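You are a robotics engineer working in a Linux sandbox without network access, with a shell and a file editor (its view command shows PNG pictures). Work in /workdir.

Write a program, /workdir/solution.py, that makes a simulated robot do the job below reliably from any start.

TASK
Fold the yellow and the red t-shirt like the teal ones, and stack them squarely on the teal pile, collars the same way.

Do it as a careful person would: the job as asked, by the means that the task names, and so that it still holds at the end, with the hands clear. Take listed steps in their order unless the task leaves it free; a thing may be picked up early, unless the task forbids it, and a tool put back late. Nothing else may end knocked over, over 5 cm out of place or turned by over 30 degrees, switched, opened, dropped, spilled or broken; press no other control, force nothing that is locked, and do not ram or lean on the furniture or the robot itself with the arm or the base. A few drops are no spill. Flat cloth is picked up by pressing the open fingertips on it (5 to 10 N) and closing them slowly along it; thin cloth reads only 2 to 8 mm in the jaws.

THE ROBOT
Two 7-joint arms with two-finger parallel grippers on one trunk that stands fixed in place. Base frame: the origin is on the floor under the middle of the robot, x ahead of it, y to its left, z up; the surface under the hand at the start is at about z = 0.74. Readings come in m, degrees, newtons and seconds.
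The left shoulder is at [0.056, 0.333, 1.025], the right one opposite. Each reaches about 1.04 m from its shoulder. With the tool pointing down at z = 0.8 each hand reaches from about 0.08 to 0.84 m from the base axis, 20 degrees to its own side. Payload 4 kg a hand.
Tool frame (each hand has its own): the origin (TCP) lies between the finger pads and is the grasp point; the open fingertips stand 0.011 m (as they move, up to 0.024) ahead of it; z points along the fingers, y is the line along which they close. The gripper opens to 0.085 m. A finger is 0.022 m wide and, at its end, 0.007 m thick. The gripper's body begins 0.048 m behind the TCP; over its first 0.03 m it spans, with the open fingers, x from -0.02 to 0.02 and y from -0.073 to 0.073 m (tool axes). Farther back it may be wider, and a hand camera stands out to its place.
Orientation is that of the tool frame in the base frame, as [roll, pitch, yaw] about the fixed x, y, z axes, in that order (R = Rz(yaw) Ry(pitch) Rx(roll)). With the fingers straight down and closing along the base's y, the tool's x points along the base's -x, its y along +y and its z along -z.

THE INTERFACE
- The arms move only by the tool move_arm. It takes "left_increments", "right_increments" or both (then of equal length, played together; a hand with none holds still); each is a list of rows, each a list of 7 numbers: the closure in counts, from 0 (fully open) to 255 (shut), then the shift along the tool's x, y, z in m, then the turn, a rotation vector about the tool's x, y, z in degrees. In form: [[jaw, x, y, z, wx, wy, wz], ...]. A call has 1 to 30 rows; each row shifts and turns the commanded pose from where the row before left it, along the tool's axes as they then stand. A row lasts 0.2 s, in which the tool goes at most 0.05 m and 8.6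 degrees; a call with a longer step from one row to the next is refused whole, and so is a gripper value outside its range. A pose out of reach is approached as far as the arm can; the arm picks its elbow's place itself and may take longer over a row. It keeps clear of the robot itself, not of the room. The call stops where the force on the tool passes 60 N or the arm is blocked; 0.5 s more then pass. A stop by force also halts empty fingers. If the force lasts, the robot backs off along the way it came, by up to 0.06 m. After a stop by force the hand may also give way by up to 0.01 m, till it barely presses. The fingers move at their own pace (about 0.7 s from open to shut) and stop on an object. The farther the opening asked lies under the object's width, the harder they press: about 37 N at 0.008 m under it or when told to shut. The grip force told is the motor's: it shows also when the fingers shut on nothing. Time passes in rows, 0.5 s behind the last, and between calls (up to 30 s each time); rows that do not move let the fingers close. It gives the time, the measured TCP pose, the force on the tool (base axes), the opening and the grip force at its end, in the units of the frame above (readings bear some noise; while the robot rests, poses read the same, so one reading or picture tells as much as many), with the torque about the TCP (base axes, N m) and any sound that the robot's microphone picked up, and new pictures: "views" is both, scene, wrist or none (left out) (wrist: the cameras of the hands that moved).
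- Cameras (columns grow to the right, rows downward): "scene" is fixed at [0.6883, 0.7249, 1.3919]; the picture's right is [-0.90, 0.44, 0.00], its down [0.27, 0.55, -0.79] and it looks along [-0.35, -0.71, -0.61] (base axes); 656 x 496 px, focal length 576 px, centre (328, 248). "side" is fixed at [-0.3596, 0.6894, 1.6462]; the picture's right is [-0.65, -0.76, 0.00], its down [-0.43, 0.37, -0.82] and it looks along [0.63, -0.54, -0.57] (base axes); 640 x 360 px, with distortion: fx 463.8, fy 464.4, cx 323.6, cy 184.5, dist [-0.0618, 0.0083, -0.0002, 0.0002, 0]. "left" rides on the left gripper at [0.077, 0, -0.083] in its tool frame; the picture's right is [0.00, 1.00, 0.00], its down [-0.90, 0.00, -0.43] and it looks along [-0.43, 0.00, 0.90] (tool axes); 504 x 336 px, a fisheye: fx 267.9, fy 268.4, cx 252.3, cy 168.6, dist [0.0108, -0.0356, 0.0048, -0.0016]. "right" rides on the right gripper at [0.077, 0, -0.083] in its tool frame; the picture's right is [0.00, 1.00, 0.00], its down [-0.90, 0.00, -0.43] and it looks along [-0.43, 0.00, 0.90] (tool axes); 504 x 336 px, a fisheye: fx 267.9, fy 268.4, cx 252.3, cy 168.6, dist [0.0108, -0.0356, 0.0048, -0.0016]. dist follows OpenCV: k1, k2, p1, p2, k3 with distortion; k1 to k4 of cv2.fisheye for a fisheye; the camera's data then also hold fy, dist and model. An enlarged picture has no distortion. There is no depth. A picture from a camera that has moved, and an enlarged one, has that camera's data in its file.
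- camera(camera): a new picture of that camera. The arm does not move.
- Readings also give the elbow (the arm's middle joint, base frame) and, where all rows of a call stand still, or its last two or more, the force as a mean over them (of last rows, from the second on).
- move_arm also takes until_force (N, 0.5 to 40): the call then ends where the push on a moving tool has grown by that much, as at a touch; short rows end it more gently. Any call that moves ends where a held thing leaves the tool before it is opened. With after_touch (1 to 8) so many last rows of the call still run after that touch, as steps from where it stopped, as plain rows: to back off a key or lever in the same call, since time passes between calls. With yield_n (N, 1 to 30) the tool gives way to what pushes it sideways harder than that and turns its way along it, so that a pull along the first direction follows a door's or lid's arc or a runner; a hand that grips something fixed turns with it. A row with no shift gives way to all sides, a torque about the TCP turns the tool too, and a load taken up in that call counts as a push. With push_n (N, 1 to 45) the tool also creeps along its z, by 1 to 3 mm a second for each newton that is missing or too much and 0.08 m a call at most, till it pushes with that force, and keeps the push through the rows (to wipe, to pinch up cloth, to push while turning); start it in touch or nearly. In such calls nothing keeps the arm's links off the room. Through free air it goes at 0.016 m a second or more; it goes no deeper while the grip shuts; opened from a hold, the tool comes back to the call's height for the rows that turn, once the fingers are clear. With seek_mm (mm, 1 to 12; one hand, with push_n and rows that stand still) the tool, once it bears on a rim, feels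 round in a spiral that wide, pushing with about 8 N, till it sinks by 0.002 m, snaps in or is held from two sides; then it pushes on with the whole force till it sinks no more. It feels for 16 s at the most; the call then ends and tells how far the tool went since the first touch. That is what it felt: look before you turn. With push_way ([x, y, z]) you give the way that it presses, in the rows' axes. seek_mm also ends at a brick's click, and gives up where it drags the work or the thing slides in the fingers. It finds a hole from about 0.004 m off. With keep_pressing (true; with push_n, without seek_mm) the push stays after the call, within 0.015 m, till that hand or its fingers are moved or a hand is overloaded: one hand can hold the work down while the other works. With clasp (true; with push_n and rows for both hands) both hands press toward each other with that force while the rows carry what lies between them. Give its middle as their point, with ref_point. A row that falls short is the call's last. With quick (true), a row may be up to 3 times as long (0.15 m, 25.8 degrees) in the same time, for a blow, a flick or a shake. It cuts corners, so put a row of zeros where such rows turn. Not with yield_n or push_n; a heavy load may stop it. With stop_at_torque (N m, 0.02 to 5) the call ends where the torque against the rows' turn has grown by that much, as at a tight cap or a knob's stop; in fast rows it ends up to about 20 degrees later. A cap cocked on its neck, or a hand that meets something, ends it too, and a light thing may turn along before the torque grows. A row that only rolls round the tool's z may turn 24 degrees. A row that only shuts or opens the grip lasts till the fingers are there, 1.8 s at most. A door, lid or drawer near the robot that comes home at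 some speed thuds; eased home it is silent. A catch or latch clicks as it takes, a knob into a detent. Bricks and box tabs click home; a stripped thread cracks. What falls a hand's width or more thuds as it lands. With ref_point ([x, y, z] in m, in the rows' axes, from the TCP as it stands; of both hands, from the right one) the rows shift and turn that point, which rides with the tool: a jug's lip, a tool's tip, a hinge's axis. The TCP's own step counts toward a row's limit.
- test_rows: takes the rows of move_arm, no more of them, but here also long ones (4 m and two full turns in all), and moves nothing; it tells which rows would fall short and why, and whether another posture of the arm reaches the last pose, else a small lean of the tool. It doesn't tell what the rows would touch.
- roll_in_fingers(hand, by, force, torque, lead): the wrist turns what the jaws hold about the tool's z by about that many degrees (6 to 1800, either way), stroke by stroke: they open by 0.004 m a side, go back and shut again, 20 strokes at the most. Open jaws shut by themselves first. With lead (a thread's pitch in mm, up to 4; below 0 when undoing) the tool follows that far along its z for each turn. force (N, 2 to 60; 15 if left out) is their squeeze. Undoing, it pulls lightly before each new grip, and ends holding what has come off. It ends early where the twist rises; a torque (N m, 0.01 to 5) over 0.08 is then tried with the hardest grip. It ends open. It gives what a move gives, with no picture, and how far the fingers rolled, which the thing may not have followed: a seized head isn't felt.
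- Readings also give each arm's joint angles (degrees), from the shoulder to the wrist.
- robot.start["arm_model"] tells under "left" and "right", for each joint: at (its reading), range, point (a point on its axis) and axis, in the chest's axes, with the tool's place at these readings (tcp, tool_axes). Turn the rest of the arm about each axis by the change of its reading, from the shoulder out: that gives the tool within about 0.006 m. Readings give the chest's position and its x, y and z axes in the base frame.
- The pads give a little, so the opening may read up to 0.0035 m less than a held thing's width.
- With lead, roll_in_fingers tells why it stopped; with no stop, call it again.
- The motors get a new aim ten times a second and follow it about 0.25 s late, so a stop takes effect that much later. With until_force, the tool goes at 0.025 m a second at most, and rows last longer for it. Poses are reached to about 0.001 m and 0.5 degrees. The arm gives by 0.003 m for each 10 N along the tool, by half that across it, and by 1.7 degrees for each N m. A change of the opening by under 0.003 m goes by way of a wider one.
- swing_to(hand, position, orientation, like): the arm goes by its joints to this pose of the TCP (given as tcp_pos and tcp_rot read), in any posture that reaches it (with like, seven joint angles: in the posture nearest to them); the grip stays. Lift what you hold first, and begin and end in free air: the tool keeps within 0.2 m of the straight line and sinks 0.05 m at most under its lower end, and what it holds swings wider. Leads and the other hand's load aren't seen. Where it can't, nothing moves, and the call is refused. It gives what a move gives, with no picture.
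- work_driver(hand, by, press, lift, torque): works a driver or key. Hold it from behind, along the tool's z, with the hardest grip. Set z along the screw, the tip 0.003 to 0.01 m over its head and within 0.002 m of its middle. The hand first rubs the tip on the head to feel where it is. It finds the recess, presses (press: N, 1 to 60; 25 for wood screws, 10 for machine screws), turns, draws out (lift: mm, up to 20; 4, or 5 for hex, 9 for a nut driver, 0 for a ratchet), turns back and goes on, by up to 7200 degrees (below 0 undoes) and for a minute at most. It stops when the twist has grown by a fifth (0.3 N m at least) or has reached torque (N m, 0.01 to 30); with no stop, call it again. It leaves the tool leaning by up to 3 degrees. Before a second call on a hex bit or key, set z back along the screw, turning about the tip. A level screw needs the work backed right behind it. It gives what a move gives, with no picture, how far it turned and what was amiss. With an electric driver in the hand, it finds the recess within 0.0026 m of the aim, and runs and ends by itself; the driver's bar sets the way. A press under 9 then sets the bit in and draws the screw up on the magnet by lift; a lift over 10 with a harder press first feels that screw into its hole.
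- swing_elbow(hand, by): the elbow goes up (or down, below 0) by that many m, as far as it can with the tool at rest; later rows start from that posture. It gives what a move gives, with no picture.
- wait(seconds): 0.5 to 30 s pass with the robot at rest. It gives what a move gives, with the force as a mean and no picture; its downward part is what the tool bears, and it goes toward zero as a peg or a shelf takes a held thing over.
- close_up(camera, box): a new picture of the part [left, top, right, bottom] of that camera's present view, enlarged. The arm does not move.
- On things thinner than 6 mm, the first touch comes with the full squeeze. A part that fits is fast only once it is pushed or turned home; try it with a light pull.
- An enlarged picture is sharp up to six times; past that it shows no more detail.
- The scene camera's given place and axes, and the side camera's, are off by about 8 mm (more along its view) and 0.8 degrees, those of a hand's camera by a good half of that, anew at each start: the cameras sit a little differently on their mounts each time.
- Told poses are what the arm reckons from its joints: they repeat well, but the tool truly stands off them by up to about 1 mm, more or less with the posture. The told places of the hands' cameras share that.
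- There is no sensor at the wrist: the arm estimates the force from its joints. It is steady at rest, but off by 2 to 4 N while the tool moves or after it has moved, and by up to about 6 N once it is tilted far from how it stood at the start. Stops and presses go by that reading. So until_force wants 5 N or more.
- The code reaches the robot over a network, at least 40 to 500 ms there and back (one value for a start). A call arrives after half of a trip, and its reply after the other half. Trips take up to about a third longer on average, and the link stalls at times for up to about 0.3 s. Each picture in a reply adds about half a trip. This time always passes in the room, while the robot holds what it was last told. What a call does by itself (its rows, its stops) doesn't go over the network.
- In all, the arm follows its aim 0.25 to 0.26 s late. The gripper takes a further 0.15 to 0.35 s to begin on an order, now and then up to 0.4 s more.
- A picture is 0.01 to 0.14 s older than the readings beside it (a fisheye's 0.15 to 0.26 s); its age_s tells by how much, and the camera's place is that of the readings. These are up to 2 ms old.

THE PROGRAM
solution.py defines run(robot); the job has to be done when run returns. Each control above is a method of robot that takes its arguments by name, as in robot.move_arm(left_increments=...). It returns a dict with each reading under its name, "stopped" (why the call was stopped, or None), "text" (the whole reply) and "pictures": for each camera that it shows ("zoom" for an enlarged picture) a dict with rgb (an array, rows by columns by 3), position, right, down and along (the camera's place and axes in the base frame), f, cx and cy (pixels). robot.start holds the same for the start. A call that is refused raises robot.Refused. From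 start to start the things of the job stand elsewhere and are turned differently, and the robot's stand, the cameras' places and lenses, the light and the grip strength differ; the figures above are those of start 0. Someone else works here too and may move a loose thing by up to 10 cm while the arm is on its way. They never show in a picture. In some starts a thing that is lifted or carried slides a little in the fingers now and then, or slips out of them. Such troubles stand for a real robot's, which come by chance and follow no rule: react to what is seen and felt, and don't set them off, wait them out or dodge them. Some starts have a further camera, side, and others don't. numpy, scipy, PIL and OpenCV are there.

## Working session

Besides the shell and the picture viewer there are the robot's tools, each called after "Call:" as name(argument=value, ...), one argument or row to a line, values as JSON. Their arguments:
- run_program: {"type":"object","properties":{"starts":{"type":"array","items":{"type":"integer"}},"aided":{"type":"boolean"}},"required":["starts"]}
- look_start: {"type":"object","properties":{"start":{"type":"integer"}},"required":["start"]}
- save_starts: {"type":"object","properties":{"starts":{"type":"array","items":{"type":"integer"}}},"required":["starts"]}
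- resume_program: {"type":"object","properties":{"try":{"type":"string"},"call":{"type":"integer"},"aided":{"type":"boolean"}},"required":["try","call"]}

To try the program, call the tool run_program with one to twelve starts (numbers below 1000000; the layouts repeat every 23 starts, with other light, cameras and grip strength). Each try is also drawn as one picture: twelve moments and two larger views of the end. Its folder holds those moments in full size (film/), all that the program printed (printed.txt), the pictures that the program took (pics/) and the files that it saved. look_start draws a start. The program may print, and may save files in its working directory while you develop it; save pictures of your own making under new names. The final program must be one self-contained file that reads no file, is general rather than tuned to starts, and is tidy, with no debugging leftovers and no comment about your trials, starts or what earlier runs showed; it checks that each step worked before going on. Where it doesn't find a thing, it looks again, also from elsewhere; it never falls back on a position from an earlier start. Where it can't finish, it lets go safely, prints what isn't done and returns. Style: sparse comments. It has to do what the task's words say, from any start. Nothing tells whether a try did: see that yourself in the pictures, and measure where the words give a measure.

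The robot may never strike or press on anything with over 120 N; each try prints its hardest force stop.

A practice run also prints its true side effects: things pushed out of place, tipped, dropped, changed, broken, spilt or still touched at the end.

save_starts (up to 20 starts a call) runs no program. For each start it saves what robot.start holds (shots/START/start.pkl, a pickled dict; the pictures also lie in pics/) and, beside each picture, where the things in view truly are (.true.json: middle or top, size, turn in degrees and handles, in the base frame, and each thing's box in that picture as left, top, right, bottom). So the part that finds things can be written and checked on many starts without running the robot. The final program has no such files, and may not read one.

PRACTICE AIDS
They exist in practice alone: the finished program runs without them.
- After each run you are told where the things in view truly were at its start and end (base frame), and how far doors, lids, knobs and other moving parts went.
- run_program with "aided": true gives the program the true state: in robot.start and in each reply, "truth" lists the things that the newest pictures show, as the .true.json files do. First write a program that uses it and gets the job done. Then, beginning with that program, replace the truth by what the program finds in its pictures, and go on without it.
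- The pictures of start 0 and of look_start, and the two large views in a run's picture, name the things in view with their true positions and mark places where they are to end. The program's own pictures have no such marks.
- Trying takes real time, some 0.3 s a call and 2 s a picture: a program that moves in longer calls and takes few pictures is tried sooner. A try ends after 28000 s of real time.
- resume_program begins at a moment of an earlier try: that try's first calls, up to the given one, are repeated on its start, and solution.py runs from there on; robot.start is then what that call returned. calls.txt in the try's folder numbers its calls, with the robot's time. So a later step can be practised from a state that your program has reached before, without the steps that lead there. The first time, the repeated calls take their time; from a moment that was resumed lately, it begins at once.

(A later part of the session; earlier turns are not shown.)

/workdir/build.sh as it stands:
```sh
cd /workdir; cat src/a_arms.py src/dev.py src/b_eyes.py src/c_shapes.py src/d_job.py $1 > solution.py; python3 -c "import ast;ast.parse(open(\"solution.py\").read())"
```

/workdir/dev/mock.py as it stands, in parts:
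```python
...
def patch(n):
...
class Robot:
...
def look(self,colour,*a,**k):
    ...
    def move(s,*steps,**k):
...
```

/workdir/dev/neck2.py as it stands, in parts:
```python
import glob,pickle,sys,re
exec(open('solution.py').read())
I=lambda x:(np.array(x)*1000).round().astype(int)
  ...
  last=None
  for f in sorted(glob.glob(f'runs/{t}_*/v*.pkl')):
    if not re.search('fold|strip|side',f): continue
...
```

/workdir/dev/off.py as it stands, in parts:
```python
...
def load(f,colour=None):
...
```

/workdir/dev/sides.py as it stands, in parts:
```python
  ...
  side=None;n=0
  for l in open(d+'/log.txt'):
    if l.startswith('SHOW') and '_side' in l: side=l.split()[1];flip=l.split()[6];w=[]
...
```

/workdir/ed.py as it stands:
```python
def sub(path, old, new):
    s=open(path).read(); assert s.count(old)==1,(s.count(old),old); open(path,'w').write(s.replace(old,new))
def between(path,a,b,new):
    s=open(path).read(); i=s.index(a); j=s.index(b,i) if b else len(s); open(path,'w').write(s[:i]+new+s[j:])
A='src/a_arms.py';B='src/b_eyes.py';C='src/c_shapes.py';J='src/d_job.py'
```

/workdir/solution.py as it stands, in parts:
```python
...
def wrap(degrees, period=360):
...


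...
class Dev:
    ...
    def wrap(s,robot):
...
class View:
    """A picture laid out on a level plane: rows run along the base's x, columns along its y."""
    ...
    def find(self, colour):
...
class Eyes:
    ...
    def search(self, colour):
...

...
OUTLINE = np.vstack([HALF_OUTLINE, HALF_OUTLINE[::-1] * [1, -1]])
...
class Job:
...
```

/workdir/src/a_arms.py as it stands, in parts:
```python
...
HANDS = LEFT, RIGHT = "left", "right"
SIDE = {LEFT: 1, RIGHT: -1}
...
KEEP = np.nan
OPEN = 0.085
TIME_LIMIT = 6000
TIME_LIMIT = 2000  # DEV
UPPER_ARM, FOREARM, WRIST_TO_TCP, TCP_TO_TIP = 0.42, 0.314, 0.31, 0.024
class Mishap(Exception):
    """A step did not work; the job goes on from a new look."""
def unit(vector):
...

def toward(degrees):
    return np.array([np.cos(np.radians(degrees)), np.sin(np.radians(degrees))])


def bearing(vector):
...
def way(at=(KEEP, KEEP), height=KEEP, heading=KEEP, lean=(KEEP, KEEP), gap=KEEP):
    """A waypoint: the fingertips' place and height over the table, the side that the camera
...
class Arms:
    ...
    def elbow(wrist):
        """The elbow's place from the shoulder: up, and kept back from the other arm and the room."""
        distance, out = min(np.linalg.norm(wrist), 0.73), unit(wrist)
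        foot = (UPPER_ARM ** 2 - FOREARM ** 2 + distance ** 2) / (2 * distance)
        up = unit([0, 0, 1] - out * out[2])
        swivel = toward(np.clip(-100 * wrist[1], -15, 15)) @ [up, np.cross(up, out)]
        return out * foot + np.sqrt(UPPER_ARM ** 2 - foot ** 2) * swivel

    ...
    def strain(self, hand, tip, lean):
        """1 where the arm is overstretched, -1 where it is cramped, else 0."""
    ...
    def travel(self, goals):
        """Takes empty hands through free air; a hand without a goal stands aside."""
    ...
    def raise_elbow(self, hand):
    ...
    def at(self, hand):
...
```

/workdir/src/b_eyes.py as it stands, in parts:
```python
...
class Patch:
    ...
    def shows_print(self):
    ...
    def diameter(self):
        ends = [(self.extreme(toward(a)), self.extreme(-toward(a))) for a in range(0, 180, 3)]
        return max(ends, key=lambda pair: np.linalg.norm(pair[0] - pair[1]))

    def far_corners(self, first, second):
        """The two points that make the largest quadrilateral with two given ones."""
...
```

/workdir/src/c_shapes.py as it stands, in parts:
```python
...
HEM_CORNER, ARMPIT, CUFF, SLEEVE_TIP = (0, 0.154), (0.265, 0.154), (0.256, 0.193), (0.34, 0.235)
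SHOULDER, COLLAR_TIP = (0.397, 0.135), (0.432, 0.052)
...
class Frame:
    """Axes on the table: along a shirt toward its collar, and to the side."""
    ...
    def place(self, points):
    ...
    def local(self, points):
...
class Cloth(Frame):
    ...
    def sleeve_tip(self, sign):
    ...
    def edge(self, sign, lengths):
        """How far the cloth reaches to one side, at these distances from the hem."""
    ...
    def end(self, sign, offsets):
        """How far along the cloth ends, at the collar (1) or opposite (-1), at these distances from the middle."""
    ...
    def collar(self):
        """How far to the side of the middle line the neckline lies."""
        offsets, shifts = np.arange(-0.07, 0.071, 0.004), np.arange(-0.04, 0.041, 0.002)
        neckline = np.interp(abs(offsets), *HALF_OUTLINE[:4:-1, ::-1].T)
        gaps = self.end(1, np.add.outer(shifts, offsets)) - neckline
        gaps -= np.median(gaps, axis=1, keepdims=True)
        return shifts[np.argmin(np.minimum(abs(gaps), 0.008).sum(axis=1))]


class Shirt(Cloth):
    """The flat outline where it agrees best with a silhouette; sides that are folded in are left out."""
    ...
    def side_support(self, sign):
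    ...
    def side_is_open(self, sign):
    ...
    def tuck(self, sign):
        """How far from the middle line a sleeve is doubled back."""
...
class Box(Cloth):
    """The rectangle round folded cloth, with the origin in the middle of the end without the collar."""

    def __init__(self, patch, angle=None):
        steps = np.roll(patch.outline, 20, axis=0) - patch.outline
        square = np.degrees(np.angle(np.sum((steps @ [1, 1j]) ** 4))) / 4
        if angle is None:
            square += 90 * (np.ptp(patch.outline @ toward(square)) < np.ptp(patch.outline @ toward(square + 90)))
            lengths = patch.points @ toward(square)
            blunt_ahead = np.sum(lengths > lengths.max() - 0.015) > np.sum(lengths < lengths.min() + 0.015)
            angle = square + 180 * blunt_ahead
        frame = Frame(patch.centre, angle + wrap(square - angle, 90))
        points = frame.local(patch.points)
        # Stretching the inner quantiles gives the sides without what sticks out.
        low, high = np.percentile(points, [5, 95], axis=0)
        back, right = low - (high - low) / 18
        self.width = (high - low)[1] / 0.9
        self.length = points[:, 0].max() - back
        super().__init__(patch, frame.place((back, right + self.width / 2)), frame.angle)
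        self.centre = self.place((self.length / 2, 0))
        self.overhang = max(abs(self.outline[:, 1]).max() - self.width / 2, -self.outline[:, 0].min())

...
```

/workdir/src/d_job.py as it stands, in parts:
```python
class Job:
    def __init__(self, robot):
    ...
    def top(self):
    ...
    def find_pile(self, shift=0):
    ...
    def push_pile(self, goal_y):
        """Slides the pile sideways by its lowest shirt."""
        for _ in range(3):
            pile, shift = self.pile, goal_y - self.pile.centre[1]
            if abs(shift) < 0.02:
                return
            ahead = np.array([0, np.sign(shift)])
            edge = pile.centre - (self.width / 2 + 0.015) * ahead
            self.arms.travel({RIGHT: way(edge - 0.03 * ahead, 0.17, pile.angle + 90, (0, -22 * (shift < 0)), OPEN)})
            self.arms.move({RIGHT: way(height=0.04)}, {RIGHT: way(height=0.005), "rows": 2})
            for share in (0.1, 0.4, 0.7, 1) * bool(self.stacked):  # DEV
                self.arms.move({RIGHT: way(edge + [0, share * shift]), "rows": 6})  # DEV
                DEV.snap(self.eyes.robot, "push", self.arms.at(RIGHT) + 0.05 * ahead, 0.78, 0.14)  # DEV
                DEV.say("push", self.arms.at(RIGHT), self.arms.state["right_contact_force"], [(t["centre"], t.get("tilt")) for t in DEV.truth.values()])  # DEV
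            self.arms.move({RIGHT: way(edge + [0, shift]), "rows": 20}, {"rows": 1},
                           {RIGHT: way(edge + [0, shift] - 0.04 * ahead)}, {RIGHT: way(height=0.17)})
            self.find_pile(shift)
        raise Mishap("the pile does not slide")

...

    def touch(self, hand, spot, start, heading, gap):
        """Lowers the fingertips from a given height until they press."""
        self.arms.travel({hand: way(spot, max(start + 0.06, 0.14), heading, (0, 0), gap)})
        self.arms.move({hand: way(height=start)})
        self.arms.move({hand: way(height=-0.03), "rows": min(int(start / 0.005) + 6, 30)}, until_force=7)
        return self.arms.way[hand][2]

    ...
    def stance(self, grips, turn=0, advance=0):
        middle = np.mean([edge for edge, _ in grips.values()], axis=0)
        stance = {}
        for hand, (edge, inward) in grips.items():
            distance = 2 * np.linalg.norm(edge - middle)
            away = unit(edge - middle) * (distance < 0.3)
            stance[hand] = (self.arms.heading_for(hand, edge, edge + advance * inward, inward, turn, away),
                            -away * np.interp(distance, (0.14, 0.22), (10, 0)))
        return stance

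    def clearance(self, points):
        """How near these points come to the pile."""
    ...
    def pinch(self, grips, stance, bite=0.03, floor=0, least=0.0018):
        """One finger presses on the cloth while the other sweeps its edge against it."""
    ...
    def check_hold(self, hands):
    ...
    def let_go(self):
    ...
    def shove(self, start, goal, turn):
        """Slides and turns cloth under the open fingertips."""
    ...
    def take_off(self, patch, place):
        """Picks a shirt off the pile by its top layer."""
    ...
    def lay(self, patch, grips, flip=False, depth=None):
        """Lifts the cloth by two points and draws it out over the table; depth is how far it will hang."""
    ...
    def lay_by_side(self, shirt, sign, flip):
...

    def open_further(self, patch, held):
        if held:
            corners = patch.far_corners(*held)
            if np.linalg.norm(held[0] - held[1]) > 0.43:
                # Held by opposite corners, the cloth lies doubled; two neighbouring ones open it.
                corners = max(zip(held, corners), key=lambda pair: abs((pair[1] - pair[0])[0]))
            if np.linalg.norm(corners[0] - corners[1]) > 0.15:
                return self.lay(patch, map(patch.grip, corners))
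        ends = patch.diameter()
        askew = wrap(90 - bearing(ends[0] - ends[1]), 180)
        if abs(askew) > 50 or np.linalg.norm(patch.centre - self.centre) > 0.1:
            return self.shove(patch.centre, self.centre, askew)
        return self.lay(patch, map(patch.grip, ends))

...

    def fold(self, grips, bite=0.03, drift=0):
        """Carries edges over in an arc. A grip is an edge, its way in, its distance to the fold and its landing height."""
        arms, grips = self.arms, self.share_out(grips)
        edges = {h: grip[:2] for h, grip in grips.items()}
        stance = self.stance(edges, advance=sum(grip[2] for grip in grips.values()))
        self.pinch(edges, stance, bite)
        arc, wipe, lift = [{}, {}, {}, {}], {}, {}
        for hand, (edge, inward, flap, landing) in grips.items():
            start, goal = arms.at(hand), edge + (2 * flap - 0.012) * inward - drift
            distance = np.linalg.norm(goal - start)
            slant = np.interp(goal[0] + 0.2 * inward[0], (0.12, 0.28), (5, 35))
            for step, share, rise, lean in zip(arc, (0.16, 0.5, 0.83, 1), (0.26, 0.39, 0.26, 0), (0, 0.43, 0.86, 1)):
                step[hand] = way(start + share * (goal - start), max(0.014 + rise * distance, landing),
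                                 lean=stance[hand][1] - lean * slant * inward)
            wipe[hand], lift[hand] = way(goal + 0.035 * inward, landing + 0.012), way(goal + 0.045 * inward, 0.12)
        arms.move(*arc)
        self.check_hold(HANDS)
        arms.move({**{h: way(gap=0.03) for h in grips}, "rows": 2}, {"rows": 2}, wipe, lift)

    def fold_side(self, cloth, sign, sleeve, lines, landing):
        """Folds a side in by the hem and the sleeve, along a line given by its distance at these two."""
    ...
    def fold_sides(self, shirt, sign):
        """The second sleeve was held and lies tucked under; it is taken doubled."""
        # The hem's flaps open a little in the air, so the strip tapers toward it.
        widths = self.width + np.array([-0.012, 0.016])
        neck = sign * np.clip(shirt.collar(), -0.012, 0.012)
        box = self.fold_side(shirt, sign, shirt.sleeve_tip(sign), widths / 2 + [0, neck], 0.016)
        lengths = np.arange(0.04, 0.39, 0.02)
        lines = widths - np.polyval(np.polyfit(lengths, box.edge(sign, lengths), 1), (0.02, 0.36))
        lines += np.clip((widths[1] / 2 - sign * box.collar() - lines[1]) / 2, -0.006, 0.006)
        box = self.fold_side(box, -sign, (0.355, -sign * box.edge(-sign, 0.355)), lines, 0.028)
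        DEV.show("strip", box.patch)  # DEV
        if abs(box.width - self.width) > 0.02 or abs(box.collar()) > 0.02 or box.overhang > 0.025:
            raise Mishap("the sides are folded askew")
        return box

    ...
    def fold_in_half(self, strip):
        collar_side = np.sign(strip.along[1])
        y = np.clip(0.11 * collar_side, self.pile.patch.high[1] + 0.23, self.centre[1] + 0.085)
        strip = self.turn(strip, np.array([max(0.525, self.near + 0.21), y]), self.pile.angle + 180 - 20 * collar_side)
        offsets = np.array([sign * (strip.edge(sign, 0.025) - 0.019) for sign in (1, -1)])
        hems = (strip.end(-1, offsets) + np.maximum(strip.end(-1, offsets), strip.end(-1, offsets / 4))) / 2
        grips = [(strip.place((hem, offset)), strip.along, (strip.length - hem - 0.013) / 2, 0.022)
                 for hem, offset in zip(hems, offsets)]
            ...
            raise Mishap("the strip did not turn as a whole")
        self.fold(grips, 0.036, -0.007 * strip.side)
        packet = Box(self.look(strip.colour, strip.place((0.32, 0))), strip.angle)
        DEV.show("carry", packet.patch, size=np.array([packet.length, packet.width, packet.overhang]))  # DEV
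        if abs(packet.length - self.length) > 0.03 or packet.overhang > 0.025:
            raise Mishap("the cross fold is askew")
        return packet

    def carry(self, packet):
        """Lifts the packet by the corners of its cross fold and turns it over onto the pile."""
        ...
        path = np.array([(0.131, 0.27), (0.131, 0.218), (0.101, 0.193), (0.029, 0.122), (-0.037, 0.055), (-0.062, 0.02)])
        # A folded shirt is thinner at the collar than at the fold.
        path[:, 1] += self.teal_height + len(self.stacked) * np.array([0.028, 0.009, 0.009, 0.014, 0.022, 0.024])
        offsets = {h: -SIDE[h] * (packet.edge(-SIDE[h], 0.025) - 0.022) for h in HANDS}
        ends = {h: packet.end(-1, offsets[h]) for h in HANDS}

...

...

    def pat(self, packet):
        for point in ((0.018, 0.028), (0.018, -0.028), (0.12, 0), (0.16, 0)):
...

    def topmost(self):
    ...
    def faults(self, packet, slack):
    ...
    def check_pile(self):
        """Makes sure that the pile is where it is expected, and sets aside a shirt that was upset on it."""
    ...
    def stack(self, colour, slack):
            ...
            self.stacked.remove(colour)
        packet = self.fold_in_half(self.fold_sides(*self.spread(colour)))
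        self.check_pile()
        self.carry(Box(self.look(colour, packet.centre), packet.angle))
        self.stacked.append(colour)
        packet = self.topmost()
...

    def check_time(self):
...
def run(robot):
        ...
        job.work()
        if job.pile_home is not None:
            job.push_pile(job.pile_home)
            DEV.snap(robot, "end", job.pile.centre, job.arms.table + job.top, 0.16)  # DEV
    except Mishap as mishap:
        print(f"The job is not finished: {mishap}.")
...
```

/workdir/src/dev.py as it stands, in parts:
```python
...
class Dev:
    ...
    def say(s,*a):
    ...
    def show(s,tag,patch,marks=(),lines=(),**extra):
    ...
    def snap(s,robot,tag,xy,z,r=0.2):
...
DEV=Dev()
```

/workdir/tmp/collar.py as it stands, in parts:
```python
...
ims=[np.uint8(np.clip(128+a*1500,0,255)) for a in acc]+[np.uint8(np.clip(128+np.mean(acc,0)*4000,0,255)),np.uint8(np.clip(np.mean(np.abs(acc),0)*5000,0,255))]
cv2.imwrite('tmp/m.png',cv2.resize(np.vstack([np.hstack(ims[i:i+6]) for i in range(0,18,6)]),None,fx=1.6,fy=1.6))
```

```bash
cd /workdir && cp src/d_job.py tmp/d_job_030.py && cp src/c_shapes.py tmp/c_shapes_030.py && python3 - <<'EOF'
from ed import *
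sub(C,'''        gaps = self.end(1, np.add.outer(shifts, offsets)) - neckline
        gaps -= np.median(gaps, axis=1, keepdims=True)
        return shifts[np.argmin(np.minimum(abs(gaps), 0.008).sum(axis=1))]
''','''        slanted = neckline + np.outer(np.linspace(-0.2, 0.2, 11), offsets)
        gaps = self.end(1, np.add.outer(shifts, offsets))[:, None] - slanted
        gaps -= np.median(gaps, axis=2, keepdims=True)
        return shifts[np.minimum(abs(gaps), 0.008).sum(axis=2).min(axis=1).argmin()]
''')
sub(C,'def __init__(self, patch, angle=None):','def __init__(self, patch, angle=None, trust=0):')
sub(C,'''        frame = Frame(patch.centre, angle + wrap(square - angle, 90))
''','''        turn = wrap(square - angle, 90)
        frame = Frame(patch.centre, angle + turn * (abs(turn) > trust))
''')
EOF
sh build.sh; cat > dev/slant.py <<'EOF'
import glob,pickle,sys,re
exec(open('solution.py').read())
I=lambda x:(np.array(x)*1000).round().astype(int)
R=[]
for t in sys.argv[1:]:
 for d in sorted(glob.glob(f'runs/{t}_*')):
  fs=sorted(glob.glob(d+'/v*.pkl'),key=lambda f:int(f.split('/v')[1].split('_')[0]));log=open(d+'/log.txt').read()
  for i,f in enumerate(fs):
    if not f.endswith('carry.pkl'): continue
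    k0,k1=[pickle.load(open(x,'rb')) for x in ([x for x in fs[:i] if 'turned' in x][-1],f)]
    pl=[k for k in (pickle.load(open(x,'rb')) for x in fs[i+1:i+5] if 'placed' in x) if k['colour']==k1['colour']]
    if not pl: continue
    s=Box(View(*k0['view']).find(k0['colour']),k0['angle']);p=Box(View(*k1['view']).find(k1['colour']),s.angle,7)
    o2=np.array([g*(p.edge(g,0.025)-0.022) for g in (-1,1)]);e=p.end(-1,o2)
    w=re.search(r'pinch ([\d.]+) ([\d.]+)',log[log.index(f.split('/')[-1][:-4]):]).groups()
    r=[np.diff(e)[0]*1000,e.mean()*1000,p.local(s.place((s.length,0)))[0]*1000,p.length*1000,o2.mean()*1000,p.local(s.place((.36,0)))[1]*1000,float(w[0]),float(w[1]),pl[-1]['turn'],*I(pl[-1]['off']),k1['colour']=='red']
    R.append(r);print(d[-3:],k1['colour'][0],'%4.0f'%s.angle,'dfold %3.0f ends %3.0f front %3.0f len %3.0f mid %3.0f shoulder %3.0f w %.1f %.1f | turn %5.1f off %3d %3d %3d %3d'%tuple(r[:-1]))
R=np.array(R,float);R=R[abs(R[:,8])<8]
for name,y,cols in (('turn',R[:,8],[0,13]),('x',(R[:,9]+R[:,11])/2,[1,2,13]),('x',(R[:,9]+R[:,11])/2,[1,13]),('x',(R[:,9]+R[:,11])/2,[2,13]),('y',(R[:,10]+R[:,12])/2,[4,13])):
    A=np.c_[R[:,cols]-R[:,cols].mean(0)*(np.array(cols)!=13),np.ones(len(R))];c=np.linalg.lstsq(A,y,rcond=None)[0];print(name,cols,R[:,cols].mean(0).round(1),c.round(2),'std',y.std().round(1),(y-A@c).std().round(1))
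EOF
python3 dev/slant.py 030; python3 dev/neck2.py 030 | grep -A1 '^fold \|^strip\|^side'
```

```text
t24 y  159 dfold -11 ends   2 front 203 len 220 mid  -7 shoulder  -1 w 7.9 8.5 | turn  -4.2 off -25   0 -16   6
t24 y -158 dfold  -2 ends   1 front 208 len 228 mid   2 shoulder   0 w 7.9 6.8 | turn   1.4 off  -8  -1   1   7
t25 y  159 dfold  -1 ends   1 front 210 len 218 mid  -1 shoulder  -1 w 7.7 8.0 | turn  -2.3 off -15  -7  -3   8
t25 r  160 dfold  -4 ends   1 front 213 len 214 mid  -2 shoulder  -4 w 8.8 7.2 | turn  -0.3 off   1  -1  -1  15
t26 y  160 dfold  -5 ends   1 front 210 len 220 mid  -1 shoulder  -5 w 7.2 7.5 | turn  -1.8 off  -4  -7  10  11
t30 y  160 dfold  -6 ends   1 front 201 len 218 mid  -1 shoulder  -1 w 8.1 8.1 | turn  -0.5 off -12   6  -8  12
t30 r  159 dfold  -4 ends   1 front 201 len 225 mid  -1 shoulder  -0 w 8.4 8.1 | turn   1.6 off  -1  11  -1  18
t31 y  160 dfold  -3 ends   1 front 207 len 213 mid  -2 shoulder  -3 w 8.8 7.7 | turn   1.1 off  -7  -3   0   9
t31 r  160 dfold  -3 ends   0 front 209 len 219 mid  -3 shoulder  -4 w 6.8 7.7 | turn  -0.9 off  11  -8   9   6
t33 y  159 dfold  -3 ends   1 front 210 len 223 mid  -2 shoulder  -2 w 7.2 7.2 | turn  -3.3 off  -7  -6   3   9
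t33 r  160 dfold   6 ends   1 front 211 len 229 mid   2 shoulder  -1 w 7.6 8.5 | turn  -5.8 off  11 -17  18  12
t33 r  159 dfold  -9 ends   1 front 210 len 217 mid  -4 shoulder   0 w 7.6 7.2 | turn  -3.7 off  -9  -7  -3  -3
t36 y  161 dfold   2 ends   1 front 210 len 220 mid  -0 shoulder  -1 w 7.7 7.2 | turn  -2.3 off   0 -14  11  13
t38 y  162 dfold  -2 ends   1 front 216 len 222 mid   0 shoulder   2 w 7.2 7.6 | turn  -0.2 off  -4 -20  -2  16
t38 y -154 dfold  -3 ends   0 front 213 len 220 mid   2 shoulder   2 w 6.8 6.0 | turn  -2.2 off  -4 -17   7  15
t41 y  159 dfold  -8 ends   2 front 204 len 218 mid  -2 shoulder  -1 w 5.9 7.3 | turn   1.1 off -20  -3 -10   8
t41 r  158 dfold   3 ends  -0 front 210 len 220 mid  -1 shoulder  -2 w 6.4 7.6 | turn  -5.4 off  -1 -13  -7   3
t43 y  164 dfold  -4 ends   0 front 206 len 216 mid  -4 shoulder  -3 w 4.8 7.2 | turn   6.5 off -19  -1  -9   7
t43 y -152 dfold -10 ends   3 front 207 len 230 mid   6 shoulder  11 w 6.7 7.2 | turn  12.9 off -23 -15  -8  21
t43 y -154 dfold  -1 ends   2 front 207 len 219 mid   2 shoulder   1 w 7.7 8.0 | turn  -2.0 off -10   1  -1   5
turn [0, 13] [-3.1  0.3] [-0.14 -1.5  -0.74] std 2.8 2.6
x [1, 2, 13] [  0.9 208.2   0.3] [-0.94  0.98  6.8  -5.44] std 8.2 6.2
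x [1, 13] [0.9 0.3] [-1.78  7.48 -5.65] std 8.2 7.3
x [2, 13] [208.2   0.3] [ 0.99  7.12 -5.54] std 8.2 6.2
y [4, 13] [-1.2  0.3] [-0.21 -0.78  2.09] std 4.6 4.5
side 102 median abs [ 6.8  7.5  8.9 10.   6.  13.4] >10mm [33 45 49 51 37 71] >25 [14 30 32 35  5 12]
fold 23 median abs [ 4.1  4.   4.2  2.4  2.  11. ] >10mm [ 2  1  3  2  1 12] >25 [0 1 1 1 0 1]
[[  0  -1   0  -1  -4 -10 -10  -9   4 -13  -5  -1  -2   0  -7  -4   8   5   4   1  -8  -4  -3]
--
strip 23 median abs [ 2.7  2.6  2.9  3.2  2.  11.9] >10mm [ 3  2  3  3  0 13] >25 [0 0 0 0 0 3]
[[  4  -1  -3  -1  -2  -4 -11   4   3 -14  -5   0  -2  -1  -7  -3   6   2   1   1 -10  -4  -1]
```

```bash
cd /workdir && python3 - <<'EOF'
from ed import *
sub(C,'def __init__(self, patch, angle=None, trust=0):','def __init__(self, patch, angle=None):')
sub(C,'''        turn = wrap(square - angle, 90)
        frame = Frame(patch.centre, angle + turn * (abs(turn) > trust))
''','''        frame = Frame(patch.centre, angle + wrap(square - angle, 90))
''')
s=open(J).read()
a=s.index('    def open_further(');b=s.index('    def fold(self')
s=s[:a]+'''    def lay_by_shoulders(self, shirt):
        """Hanging from its shoulders, a twisted body falls straight."""
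        offsets = shirt.collar() + np.array([-0.125, 0.125])
        shoulders = shirt.place(np.c_[np.maximum(shirt.end(1, offsets), 0.36), offsets])
        return self.lay(shirt.patch, map(shirt.patch.grip, shoulders))

    def open_further(self, patch, held, change_sides):
        if held:
            corners = patch.far_corners(*held)
            neighbours, span = list(zip(held, corners)), distance(held)
            if span > 0.43:
                # Held by opposite corners, the cloth lies doubled; two neighbouring ones open it.
                corners = max(neighbours, key=lambda pair: abs((pair[1] - pair[0])[0]))
            elif span > 0.33 and change_sides:
                corners = min(neighbours, key=lambda pair: abs(distance(pair) - 2 * HEM_CORNER[1]))
            if distance(corners) > 0.15:
                return self.lay(patch, map(patch.grip, corners))
        ends = patch.diameter()
        askew = wrap(90 - bearing(ends[0] - ends[1]), 180)
        if abs(askew) > 50 or distance((patch.centre, self.centre)) > 0.1:
            return self.shove(patch.centre, self.centre, askew)
        return self.lay(patch, map(patch.grip, ends))

    def spread(self, colour):
        """Lays the shirt face down and crosswise; returns it with the side whose sleeve lies flat."""
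        held, by_side, flipped, stuck, misfit, unopened = None, False, False, False, 0, 0
        for attempt in range(36):
            self.check_time()
            patch = self.look(colour)
            shirt, face_up = Shirt(patch), patch.shows_print()
            DEV.say("fit", shirt.angle, shirt.cover, shirt.spill, *[x for g in (1, -1) for x in (shirt.side_support(g), shirt.sleeve_tip(g))])  # DEV
            sides = [sign for sign in (1, -1) if shirt.side_is_open(sign)]
            last_misfit, misfit = misfit, 0
            if by_side and shirt.cover > 0.8 and shirt.spill < 0.04:
                free = -int(np.sign(shirt.local(held[0])[1]))
                sides, misfit = [free], shirt.misfit(free)
                DEV.say("misfit", misfit * 1000, "loop", shirt.tuck(-free), "up", face_up, "collar", free * shirt.collar())  # DEV
                flat = misfit < np.interp(attempt, (10, 30), (0.0078, 0.01))
                # A sleeve that is tucked far under would stick out of the fold.
                folds_in = shirt.tuck(-free) > (0.15 if flipped else np.interp(attempt, (12, 30), (0.171, 0.16)))
                if flat and folds_in and not face_up:
                    return Shirt(patch, shirt, [-free]), free
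            try:
                by_side, flipped, unopened = False, face_up, 0 if sides or not held else unopened + 1
                if self.clearance(patch.outline) < -0.01 or self.clearance([patch.centre]) < 0.09:
                    held = self.take_off(patch, self.centre)
                elif stuck or self.clearance(patch.outline) < 0.04:
                    held = self.shove(patch.centre, self.centre + [0, 0.04], 35 * stuck)
                elif misfit > 0.016 or min(misfit, last_misfit) > 0.009:
                    held = self.lay_by_shoulders(shirt)
                elif sides:
                    held = self.lay_by_side(shirt, max(sides, key=lambda sign: shirt.side_support(sign).sum()), flipped)
                    by_side = True
                else:
                    held = self.open_further(patch, held, unopened > 1)
                stuck = False
            except Mishap as mishap:
                DEV.say("MISHAP", mishap)  # DEV
                held, stuck = None, not all(self.arms.way[h][2] > 0.17 and self.arms.way[h][6] == 0 for h in HANDS)
                self.let_go()
        raise Mishap("it does not come to lie flat")

'''+s[b:]
open(J,'w').write(s)
sub(J,'''            distance = np.linalg.norm(goal - start)
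''','''            stretch = distance((start, goal))
''')
sub(J,'0.014 + rise * distance','0.014 + rise * stretch')
sub(J,'''            distance = 2 * np.linalg.norm(edge - middle)
            away = unit(edge - middle) * (distance < 0.3)
''','''            span = 2 * distance((edge, middle))
            away = unit(edge - middle) * (span < 0.3)
''')
sub(J,'np.interp(distance, (0.14, 0.22)','np.interp(span, (0.14, 0.22)')
sub(A,'''def toward(degrees):''','''def distance(pair):
    return np.linalg.norm(pair[1] - pair[0])


def toward(degrees):''')
sub(A,'''        distance, out = min(np.linalg.norm(wrist), 0.73), unit(wrist)
        foot = (UPPER_ARM ** 2 - FOREARM ** 2 + distance ** 2) / (2 * distance)
''','''        reach, out = min(np.linalg.norm(wrist), 0.73), unit(wrist)
        foot = (UPPER_ARM ** 2 - FOREARM ** 2 + reach ** 2) / (2 * reach)
''')
sub(B,'return max(ends, key=lambda pair: np.linalg.norm(pair[0] - pair[1]))','return max(ends, key=distance)')
sub(J,'''        widths = self.width + np.array([-0.012, 0.016])
        neck = sign * np.clip(shirt.collar(), -0.012, 0.012)
        box = self.fold_side(shirt, sign, shirt.sleeve_tip(sign), widths / 2 + [0, neck], 0.016)
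''','''        widths = self.width + np.array([-0.012, 0.012])
        neck = np.clip(shirt.collar(), -0.022, 0.022)
        box = self.fold_side(shirt, sign, shirt.sleeve_tip(sign), widths / 2 + [0, sign * neck + 0.006], 0.016)
''')
sub(J,'''        lines += np.clip((widths[1] / 2 - sign * box.collar() - lines[1]) / 2, -0.006, 0.006)
''','''        centred = widths[1] / 2 - sign * box.local(shirt.place((COLLAR_TIP[0], neck)))[1]
        lines += np.clip((centred - lines[1]) / 2, -0.006, 0.004)
''')
sub(J,'''        self.fold(grips, 0.036, -0.007 * strip.side)
        packet = Box(self.look(strip.colour, strip.place((0.32, 0))), strip.angle)
        DEV.show("carry", packet.patch, size=np.array([packet.length, packet.width, packet.overhang]))  # DEV
        if abs(packet.length - self.length) > 0.03 or packet.overhang > 0.025:
            raise Mishap("the cross fold is askew")
        return packet
''','''        self.fold(grips, 0.036, -0.007 * collar_side * strip.side)
        return strip

    def find_packet(self, strip):
        packet = Box(self.look(strip.colour, strip.place((0.32, 0))), strip.angle)
        DEV.show("carry", packet.patch, size=np.array([packet.length, packet.width, packet.overhang]))  # DEV
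        if abs(packet.length - self.length) > 0.03 or packet.width > self.width + 0.014 or packet.overhang > 0.02:
            raise Mishap("the cross fold is askew")
        return packet
''')
s=open(J).read()
a=s.index('    def carry(');b=s.index('    def pat(')
s=s[:a]+'''    def carry(self, packet, collar_end):
        """Lifts the packet by the corners of its cross fold and turns it over onto the pile."""
        arms, pile = self.arms, Frame(self.pile.centre, self.pile.angle)
        # A folded shirt is thinner at the collar than at the fold.
        path = DRAPE + [0, self.teal_height] + len(self.stacked) * DRAPE_PER_SHIRT
        path[:, 0] -= 0.75 * np.clip(packet.local(collar_end)[0] - 0.208, -0.008, 0.008)
        offsets = {h: -SIDE[h] * (packet.edge(-SIDE[h], 0.025) - 0.022) for h in HANDS}
        tips = [np.append(pile.place((x, -offsets[LEFT])), arms.table + height) for x, height in path]
        slant = next((a for a in range(40, 60, 2) if not any(arms.strain(LEFT, tip, -a * pile.side) for tip in tips)), 60)
        leans = {LEFT: slant, RIGHT: -10}
        DEV.say("slant", slant)  # DEV
        self.pinch({h: (packet.place((packet.end(-1, offsets[h]), offsets[h])), packet.along) for h in HANDS},
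                   {h: (wrap(packet.angle + 90), leans[h] * packet.side + 5 * packet.along) for h in HANDS},
                   0.038, 0.002, 0.005)
        deeper = {h: packet.local(arms.at(h))[0] - 0.037 for h in HANDS}

        def both(point, gap=KEEP):
            lying = np.interp(point[1], path[[-1, 1], 1], (1, 0))
            return {h: way(pile.place((point[0] + lying * deeper[h], -offsets[h])),
                           point[1] * (1 - 0.01 * SIDE[h]) - (1 - lying) * deeper[h],
                           pile.angle - 90, gap=gap) for h in HANDS}

        over_pile = both(path[0])
        for hand in HANDS:
            over_pile[hand][4:6] = -leans[hand] * pile.side
        arms.move({h: way(arms.at(h) + 0.055 * packet.along, 0.135) for h in HANDS},
                  {h: way(arms.at(h) + 0.13 * packet.along, *over_pile[h][2:4]) for h in HANDS}, over_pile, {"rows": 2})
        arms.raise_elbow(RIGHT)
        self.check_hold(HANDS)
        DEV.snap(self.eyes.robot, "hang", pile.place((0.11, 0)), arms.table + self.top + 0.13)  # DEV
        arms.move(*map(both, path[1:]))
        arms.move({**both(path[-1] + [-0.015, 0.002], 0.035), "rows": 3},
                  *map(both, path[-1] + [(-0.04, 0.004), (-0.04, 0.07), (0.055, 0.14)]))

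'''+s[b:]
s='''# The fingertips' way as they drape a hanging packet on the pile: ahead of its middle, above its top.
DRAPE = np.array([(0.137, 0.27), (0.137, 0.218), (0.107, 0.193), (0.035, 0.122), (-0.031, 0.055), (-0.056, 0.02)])
# A folded shirt is thinner at the collar than at the fold.
DRAPE_PER_SHIRT = np.c_[np.full(6, -0.007), (0.028, 0.009, 0.009, 0.014, 0.022, 0.024)]


'''+s.replace('''        # A folded shirt is thinner at the collar than at the fold.
        path = DRAPE''','''        path = DRAPE''')
open(J,'w').write(s)
sub(J,'''        packet = self.fold_in_half(self.fold_sides(*self.spread(colour)))
        self.check_pile()
        self.carry(Box(self.look(colour, packet.centre), packet.angle))
''','''        strip = self.fold_in_half(self.fold_sides(*self.spread(colour)))
        self.check_pile()
        self.carry(self.find_packet(strip), strip.place((strip.length, 0)))
''')
EOF
cat dev/mock.py; python3 - <<'EOF'
import json,glob,numpy as np
for s in range(23):
    for f in glob.glob(f'/workdir/shots/{s}/pics/*scene.true.json'):
        T=json.load(open(f));T=T if isinstance(T,list) else T.get('things',T)
        t=[x for x in T if 'teal' in x['name']]
        if t: c=np.array(t[0]['centre'][:2]);print(s,c,round(np.linalg.norm(c-[.056,.333]),3),[x['yaw'] for x in t],[np.round(np.array(x['centre'][:2])-c,3).tolist() for x in t[1:]])
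EOF
```

```text
# smoke test: kinematic robot + recorded silhouettes.  usage: mock.py [solution.py] [run dir] [view numbers...]
import sys,glob,pickle
src=sys.argv[1] if len(sys.argv)>1 else 'solution.py'
exec(open(src).read())
d=sys.argv[2] if len(sys.argv)>2 else 'runs/025_start31'
seq=[int(a) for a in sys.argv[3:]] or [2,2,3,4,5,6,7,9,9,12,12,13,13,14,15,16,17,18,19,20,12,20,23,23]
def patch(n):
    if n==9:
        p=patch(20);p.colour='yellow';return p
    k=pickle.load(open(glob.glob(f'{d}/v{abs(n):02d}_*.pkl')[0],'rb'));v=View(*k['view']);p=v.find(k['colour'])
    if n<0:
        for a in ('rgb','seen','hue','warmth'): setattr(v,a,np.ascontiguousarray(np.rot90(getattr(v,a))))
        p=v.find(k['colour'])
    return p
class Robot:
    class Refused(Exception): pass
    start=pickle.load(open('shots/7/start.pkl','rb'))
    def __init__(s): s.st=dict(s.start,text='',stopped=None);s.n=0
    def move_arm(s,**k):
        s.n+=1;s.st["time"]+=6
        for h in HANDS:
            rows=k.get(h+'_increments') or []
            assert len(rows)<=30
            for r in rows:
                assert 0<=r[0]<=255 and np.isfinite(r).all(),r
                R=Rotation.from_euler('xyz',s.st[h+'_tcp_rot'],degrees=True);p=s.st[h+'_tcp_pos']+R.apply(r[1:4])
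                if 'until_force' in k and (p[2]<(.80 if p[1]<-.3 else .764) or abs(R.apply(r[1:4])[1])>.01): break
                s.st[h+'_tcp_pos']=p;s.st[h+'_tcp_rot']=(R*Rotation.from_rotvec(r[4:],degrees=True)).as_euler('xyz',degrees=True)
                s.st[h+'_gripper_width']=max(.003,.085*(1-r[0]/255))
        return dict(s.st)
    def swing_to(s,hand,position,orientation,like): s.st[hand+'_tcp_pos']=np.array(position);s.st[hand+'_tcp_rot']=orientation;s.st[hand+'_joint angles']=like;return dict(s.st)
    def swing_elbow(s,**k): return dict(s.st)
    def wait(s,**k): return dict(s.st)
    def camera(s,**k): return dict(s.st)
pushed=0
pp=Job.find_pile
def push(s,shift=0):
    global pushed
    pushed+=shift;pp(s,shift)
    if shift: print('push',shift)
Job.find_pile=push
def look(self,colour,*a,**k):
    if 'teal' in colour:
        p=patch(1)
        if os.environ.get('FAR'):
            v=p.view;v.low=v.low+[0,-.4+pushed];p=v.find('teal')
        return p
    while patch(seq[0]).colour!=colour and len(seq)>1: seq.pop(0)
    return patch(seq.pop(0) if len(seq)>1 else seq[0])
Eyes.look=look;Eyes.search=lambda self,c,*a,**k:patch({'teal':1,'yellow':2,"red":13}[c])
if 'DEV' in globals():
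    Dev.say=lambda s,*a:print(*a) if str(a[0]).startswith(('MISHAP','Trace')) else None
    Dev.show=lambda s,tag,*a,**k:print(tag,end=' ')
if 'DEV' in globals():
    rl=Arms.reachable_lean;mv=Arms.move
    def move(s,*steps,**k):
        for st in steps:
            for h in HANDS:
                if h in st:
                    g=s.completed(h,st[h]);e=rl(s,h,g[:2],g[2],g[4:6])-g[4:6]
                    if np.hypot(*e)>2 and os.environ.get('LEAN'): print('\n  lean',h,g[:3],g[4:6].round(),e.round(),end='')
        mv(s,*steps,**k)
    pl=Arms.plan
    def plan(s,step,hands,pace):
        r=pl(s,step,hands,pace)
        for h in hands:
            q=s.posture(h,*s.pose[h])
            if (abs(q[6])>155 or q[5]>112) and q[5]>0 and s.way[h][5]>-30: print('\n  JOINT',h,s.way[h][:6],q.round(),end='')
        return r
    Arms.plan=plan
    Arms.move=move
r=Robot();run(r);print('\ncalls',r.n)
1 [ 0.435 -0.385] 0.812 [-89.0, -91.0] [[0.01, 0.004]]
2 [ 0.485 -0.485] 0.924 [-89.0, -91.0] [[0.01, 0.004]]
3 [ 0.435 -0.385] 0.812 [-89.0, -91.0] [[0.01, 0.005]]
4 [ 0.435 -0.385] 0.812 [-89.0, -91.0] [[0.01, 0.005]]
5 [ 0.435 -0.385] 0.812 [-89.0, -91.0] [[0.01, 0.004]]
6 [ 0.385 -0.435] 0.836 [-89.0, -91.0] [[0.01, 0.005]]
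7 [ 0.335 -0.385] 0.77 [-89.0, -91.0] [[0.01, 0.004]]
8 [ 0.385 -0.335] 0.745 [-89.0, -91.0] [[0.01, 0.004]]
9 [ 0.435 -0.385] 0.812 [-89.0, -91.0] [[0.01, 0.005]]
10 [ 0.435 -0.385] 0.812 [-89.0, -91.0] [[0.01, 0.005]]
11 [ 0.385 -0.335] 0.745 [-89.0, -91.0] [[0.01, 0.005]]
13 [ 0.335 -0.385] 0.77 [-89.0, -91.0] [[0.01, 0.004]]
14 [ 0.335 -0.385] 0.77 [-89.0, -91.0] [[0.01, 0.004]]
15 [ 0.385 -0.735] 1.118 [-89.0, -91.0] [[0.01, 0.005]]
16 [ 0.385 -0.435] 0.836 [-89.0, -91.0] [[0.01, 0.004]]
17 [ 0.385 -0.435] 0.836 [-89.0, -91.0] [[0.01, 0.004]]
18 [ 0.485 -0.335] 0.794 [-89.0, -91.0] [[0.01, 0.004]]
19 [ 0.485 -0.334] 0.793 [-89.0, -91.0] [[0.01, 0.004]]
20 [ 0.385 -0.635] 1.022 [-89.0, -91.0] [[0.01, 0.005]]
21 [ 0.335 -0.385] 0.77 [-89.0, -91.0] [[0.01, 0.004]]
22 [ 0.385 -0.435] 0.836 [-89.0, -91.0] [[0.01, 0.005]]
```

```bash
cd /workdir && python3 - <<'EOF'
from ed import *
s=open(J).read()
a=s.index('            self.arms.travel({RIGHT: way(edge - 0.03 * ahead');b=s.index('            self.find_pile(shift)')
s=s[:a]+'''            self.arms.travel({RIGHT: way(edge - 0.03 * ahead, 0.17, pile.angle + 90, (0, -25 * (shift < 0)), OPEN)})
            self.arms.move({RIGHT: way(height=0.04)}, {RIGHT: way(height=0.005), "rows": 2})
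            for share in (0.25, 0.5, 0.75, 1):
                self.arms.move({RIGHT: way(edge + [0, share * shift]), "rows": 8})
                DEV.snap(self.eyes.robot, "push", self.arms.at(RIGHT) + 0.05 * ahead, 0.78, 0.14)  # DEV
                DEV.say("push", self.arms.at(RIGHT), self.arms.state["right_contact_force"], [(t["centre"], t.get("tilt")) for t in DEV.truth.values()])  # DEV
            self.arms.move({RIGHT: way(edge + [0, shift] - 0.04 * ahead), "rows": 5}, {RIGHT: way(height=0.17)})
            DEV.snap(self.eyes.robot, "push", self.arms.at(RIGHT) + 0.05 * ahead, 0.78, 0.14)  # DEV
            DEV.say("pushed", [(t["centre"], t.get("tilt")) for t in DEV.truth.values()])  # DEV
'''+s[b:]
open(J,'w').write(s)
sub(A,'TIME_LIMIT = 2000  # DEV','TIME_LIMIT = 2400  # DEV')
sub(J,'''        if job.pile_home is not None:
            job.push_pile(job.pile_home)
            DEV.snap(robot, "end", job.pile.centre, job.arms.table + job.top, 0.16)  # DEV
''','''        job.put_pile_back()
''')
sub(J,'''    def touch(self, hand''','''    def put_pile_back(self):
        if self.pile_home is not None:
            self.push_pile(self.pile_home)
            if self.stacked and self.faults(self.topmost(), 1.3):
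                self.amiss.setdefault(self.stacked[-1], "it shifted as the pile slid back")

    def touch(self, hand''')
EOF
sed -i 's/or \[2,2,3,4,5,6,7,9,9,12,12,13,13,14,15,16,17,18,19,20,12,20,23,23\]/or [2,2,3,4,5,6,7,9,12,12,13,13,14,15,16,17,18,19,12,20,23,23]/' dev/mock.py
sh build.sh; timeout 100 python3 dev/mock.py 2>&1 | cut -c1-400 | head -30; FAR=1 timeout 100 python3 dev/mock.py 2>&1 | cut -c1-400 | head -30
```

```text
pile lay lay side fold fold strip turned pile carry 
  JOINT right [   0.467    0.041    0.001 -110.493   -1.183   11.118] [  25.   49.  -20.   91.    9.   36. -155.]
  JOINT right [   0.467    0.041    0.001 -110.493   -1.183   11.118] [  25.   49.  -20.   91.    9.   36. -155.]
  JOINT right [   0.416    0.061    0.135 -110.493   -1.183   11.118] [  27.   35.  -25.   90.    7.   50. -162.]placed placed lay lay lay side fold fold strip turned pile placed carry 
  JOINT right [   0.467    0.041    0.001 -110.493   -1.183   11.118] [  25.   49.  -20.   91.    9.   36. -155.]
  JOINT right [   0.467    0.041    0.001 -110.493   -1.183   11.118] [  25.   49.  -20.   91.    9.   36. -155.]
  JOINT right [   0.416    0.061    0.135 -110.493   -1.183   11.118] [  27.   35.  -25.   90.    7.   50. -162.]placed placed 
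calls 128
pile 
  JOINT right [ 0.386 -0.871  0.17  91.422  0.     0.   ] [-52.  49.  19.  47. -14.  85. 157.]
  JOINT right [ 0.386 -0.871  0.04  91.422  0.     0.   ] [-51.  55.  18.  60. -16.  67. 159.]
  JOINT right [ 0.386 -0.871  0.005 91.422  0.     0.   ] [-51.  58.  18.  62. -17.  63. 160.]
  JOINT right [ 0.386 -0.778  0.005 91.422  0.     0.   ] [-43.  49.  20.  83. -19.  52. 159.]
  JOINT right [ 0.386 -0.714  0.005 91.422  0.     0.   ] [-36.  44.  21.  94. -21.  46. 158.]
  JOINT right [ 0.386 -0.651  0.005 91.422  0.     0.   ] [-29.  40.  23. 104. -23.  41. 156.]
  JOINT right [ 0.386 -0.627  0.005 91.422  0.     0.   ] [-26.  39.  24. 107. -24.  39. 155.]pile push 0.2537983886502343
side 
  JOINT left [ 0.32   0.079  0.008 88.376 -0.    -0.   ] [  23.   32.  -28.  120.   26.   34. -159.]
  JOINT left [ 0.32   0.079  0.008 88.376 -0.    -0.   ] [  23.   32.  -28.  120.   27.   34. -159.]
  JOINT left [ 0.32   0.079  0.008 88.376 -0.    -0.   ] [  23.   32.  -28.  120.   27.   34. -159.]
  JOINT left [ 0.285  0.079  0.02  88.376 -0.    -0.   ] [  25.   29.  -31.  124.   26.   34. -163.]
  JOINT left [ 0.28   0.079  0.11  88.376 -0.    -0.   ] [  13.   19.  -44.  117.   17.   50. -156.]fold fold strip turned pile carry 
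  JOINT right [   0.467    0.041    0.001 -110.493   -1.183   11.118] [  25.   45.  -21.   90.    8.   41. -155.]
  JOINT right [   0.467    0.041    0.001 -110.493   -1.183   11.118] [  25.   45.  -21.   90.    8.   41. -155.]
  JOINT right [   0.416    0.061    0.135 -110.493   -1.183   11.118] [  26.   32.  -26.   87.    6.   56. -162.]placed MISHAP! its edges are off the pile's
takeoff takeoff takeoff takeoff takeoff takeoff takeoff takeoff takeoff takeoff takeoff takeoff takeoff takeoff takeoff takeoff takeoff takeoff takeoff takeoff takeoff takeoff takeoff takeoff takeoff takeoff takeoff takeoff takeoff takeoff takeoff takeoff takeoff takeoff takeoff takeoff MISHAP! it does not come to lie flat
pile push -0.25379838865023435
The yellow t-shirt is not neatly on the pile: it does not come to lie flat.
The red t-shirt is not neatly on the pile: it is not folded.

calls 350
```

```bash
cd /workdir && cat > dev/shoulders.py <<'EOF'
import glob,pickle,sys
exec(open('solution.py').read())
ims=[]
for s,ns in ((24,(21,22,26,27,32,37,38)),(26,(11,12,13,15,19,27)),(36,(20,21,22,23)),(30,(18,19,20,21)),(33,(4,)),(41,(6,)),(43,(40,))):
  for n in ns:
    f=glob.glob(f'runs/030_start{s}/v{n:02d}_*.pkl')[0];k=pickle.load(open(f,'rb'));v=View(*k['view']);p=v.find(k['colour']);sh=Shirt(p)
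    class Jb:
        lay=staticmethod(lambda p,g:list(g))
    g=Job.lay_by_shoulders(Jb,sh);im=v.rgb[...,::-1].copy();px=lambda p:tuple(int(round(q)) for q in ((np.array(p)-v.low)/v.pixel)[::-1])
    cv2.polylines(im,[np.array([px(q) for q in sh.place(OUTLINE)])],True,(255,255,255),1)
    for q,d in g: cv2.circle(im,px(q),7,(255,60,0),3);cv2.line(im,px(q),px(q+.035*d),(255,60,0),3)
    cv2.putText(im,f'{s}/{n} c{sh.cover:.2f} s{sh.spill:.2f}',(5,30),0,1,(255,255,255),2)
    ims.append(cv2.resize(im[:560,40:640],(240,224),interpolation=cv2.INTER_AREA))
cv2.imwrite('tmp/m.png',np.vstack([np.hstack(ims[i:i+8]) for i in range(0,24,8)]))
EOF
python3 dev/shoulders.py
```

```text
(no output)
```

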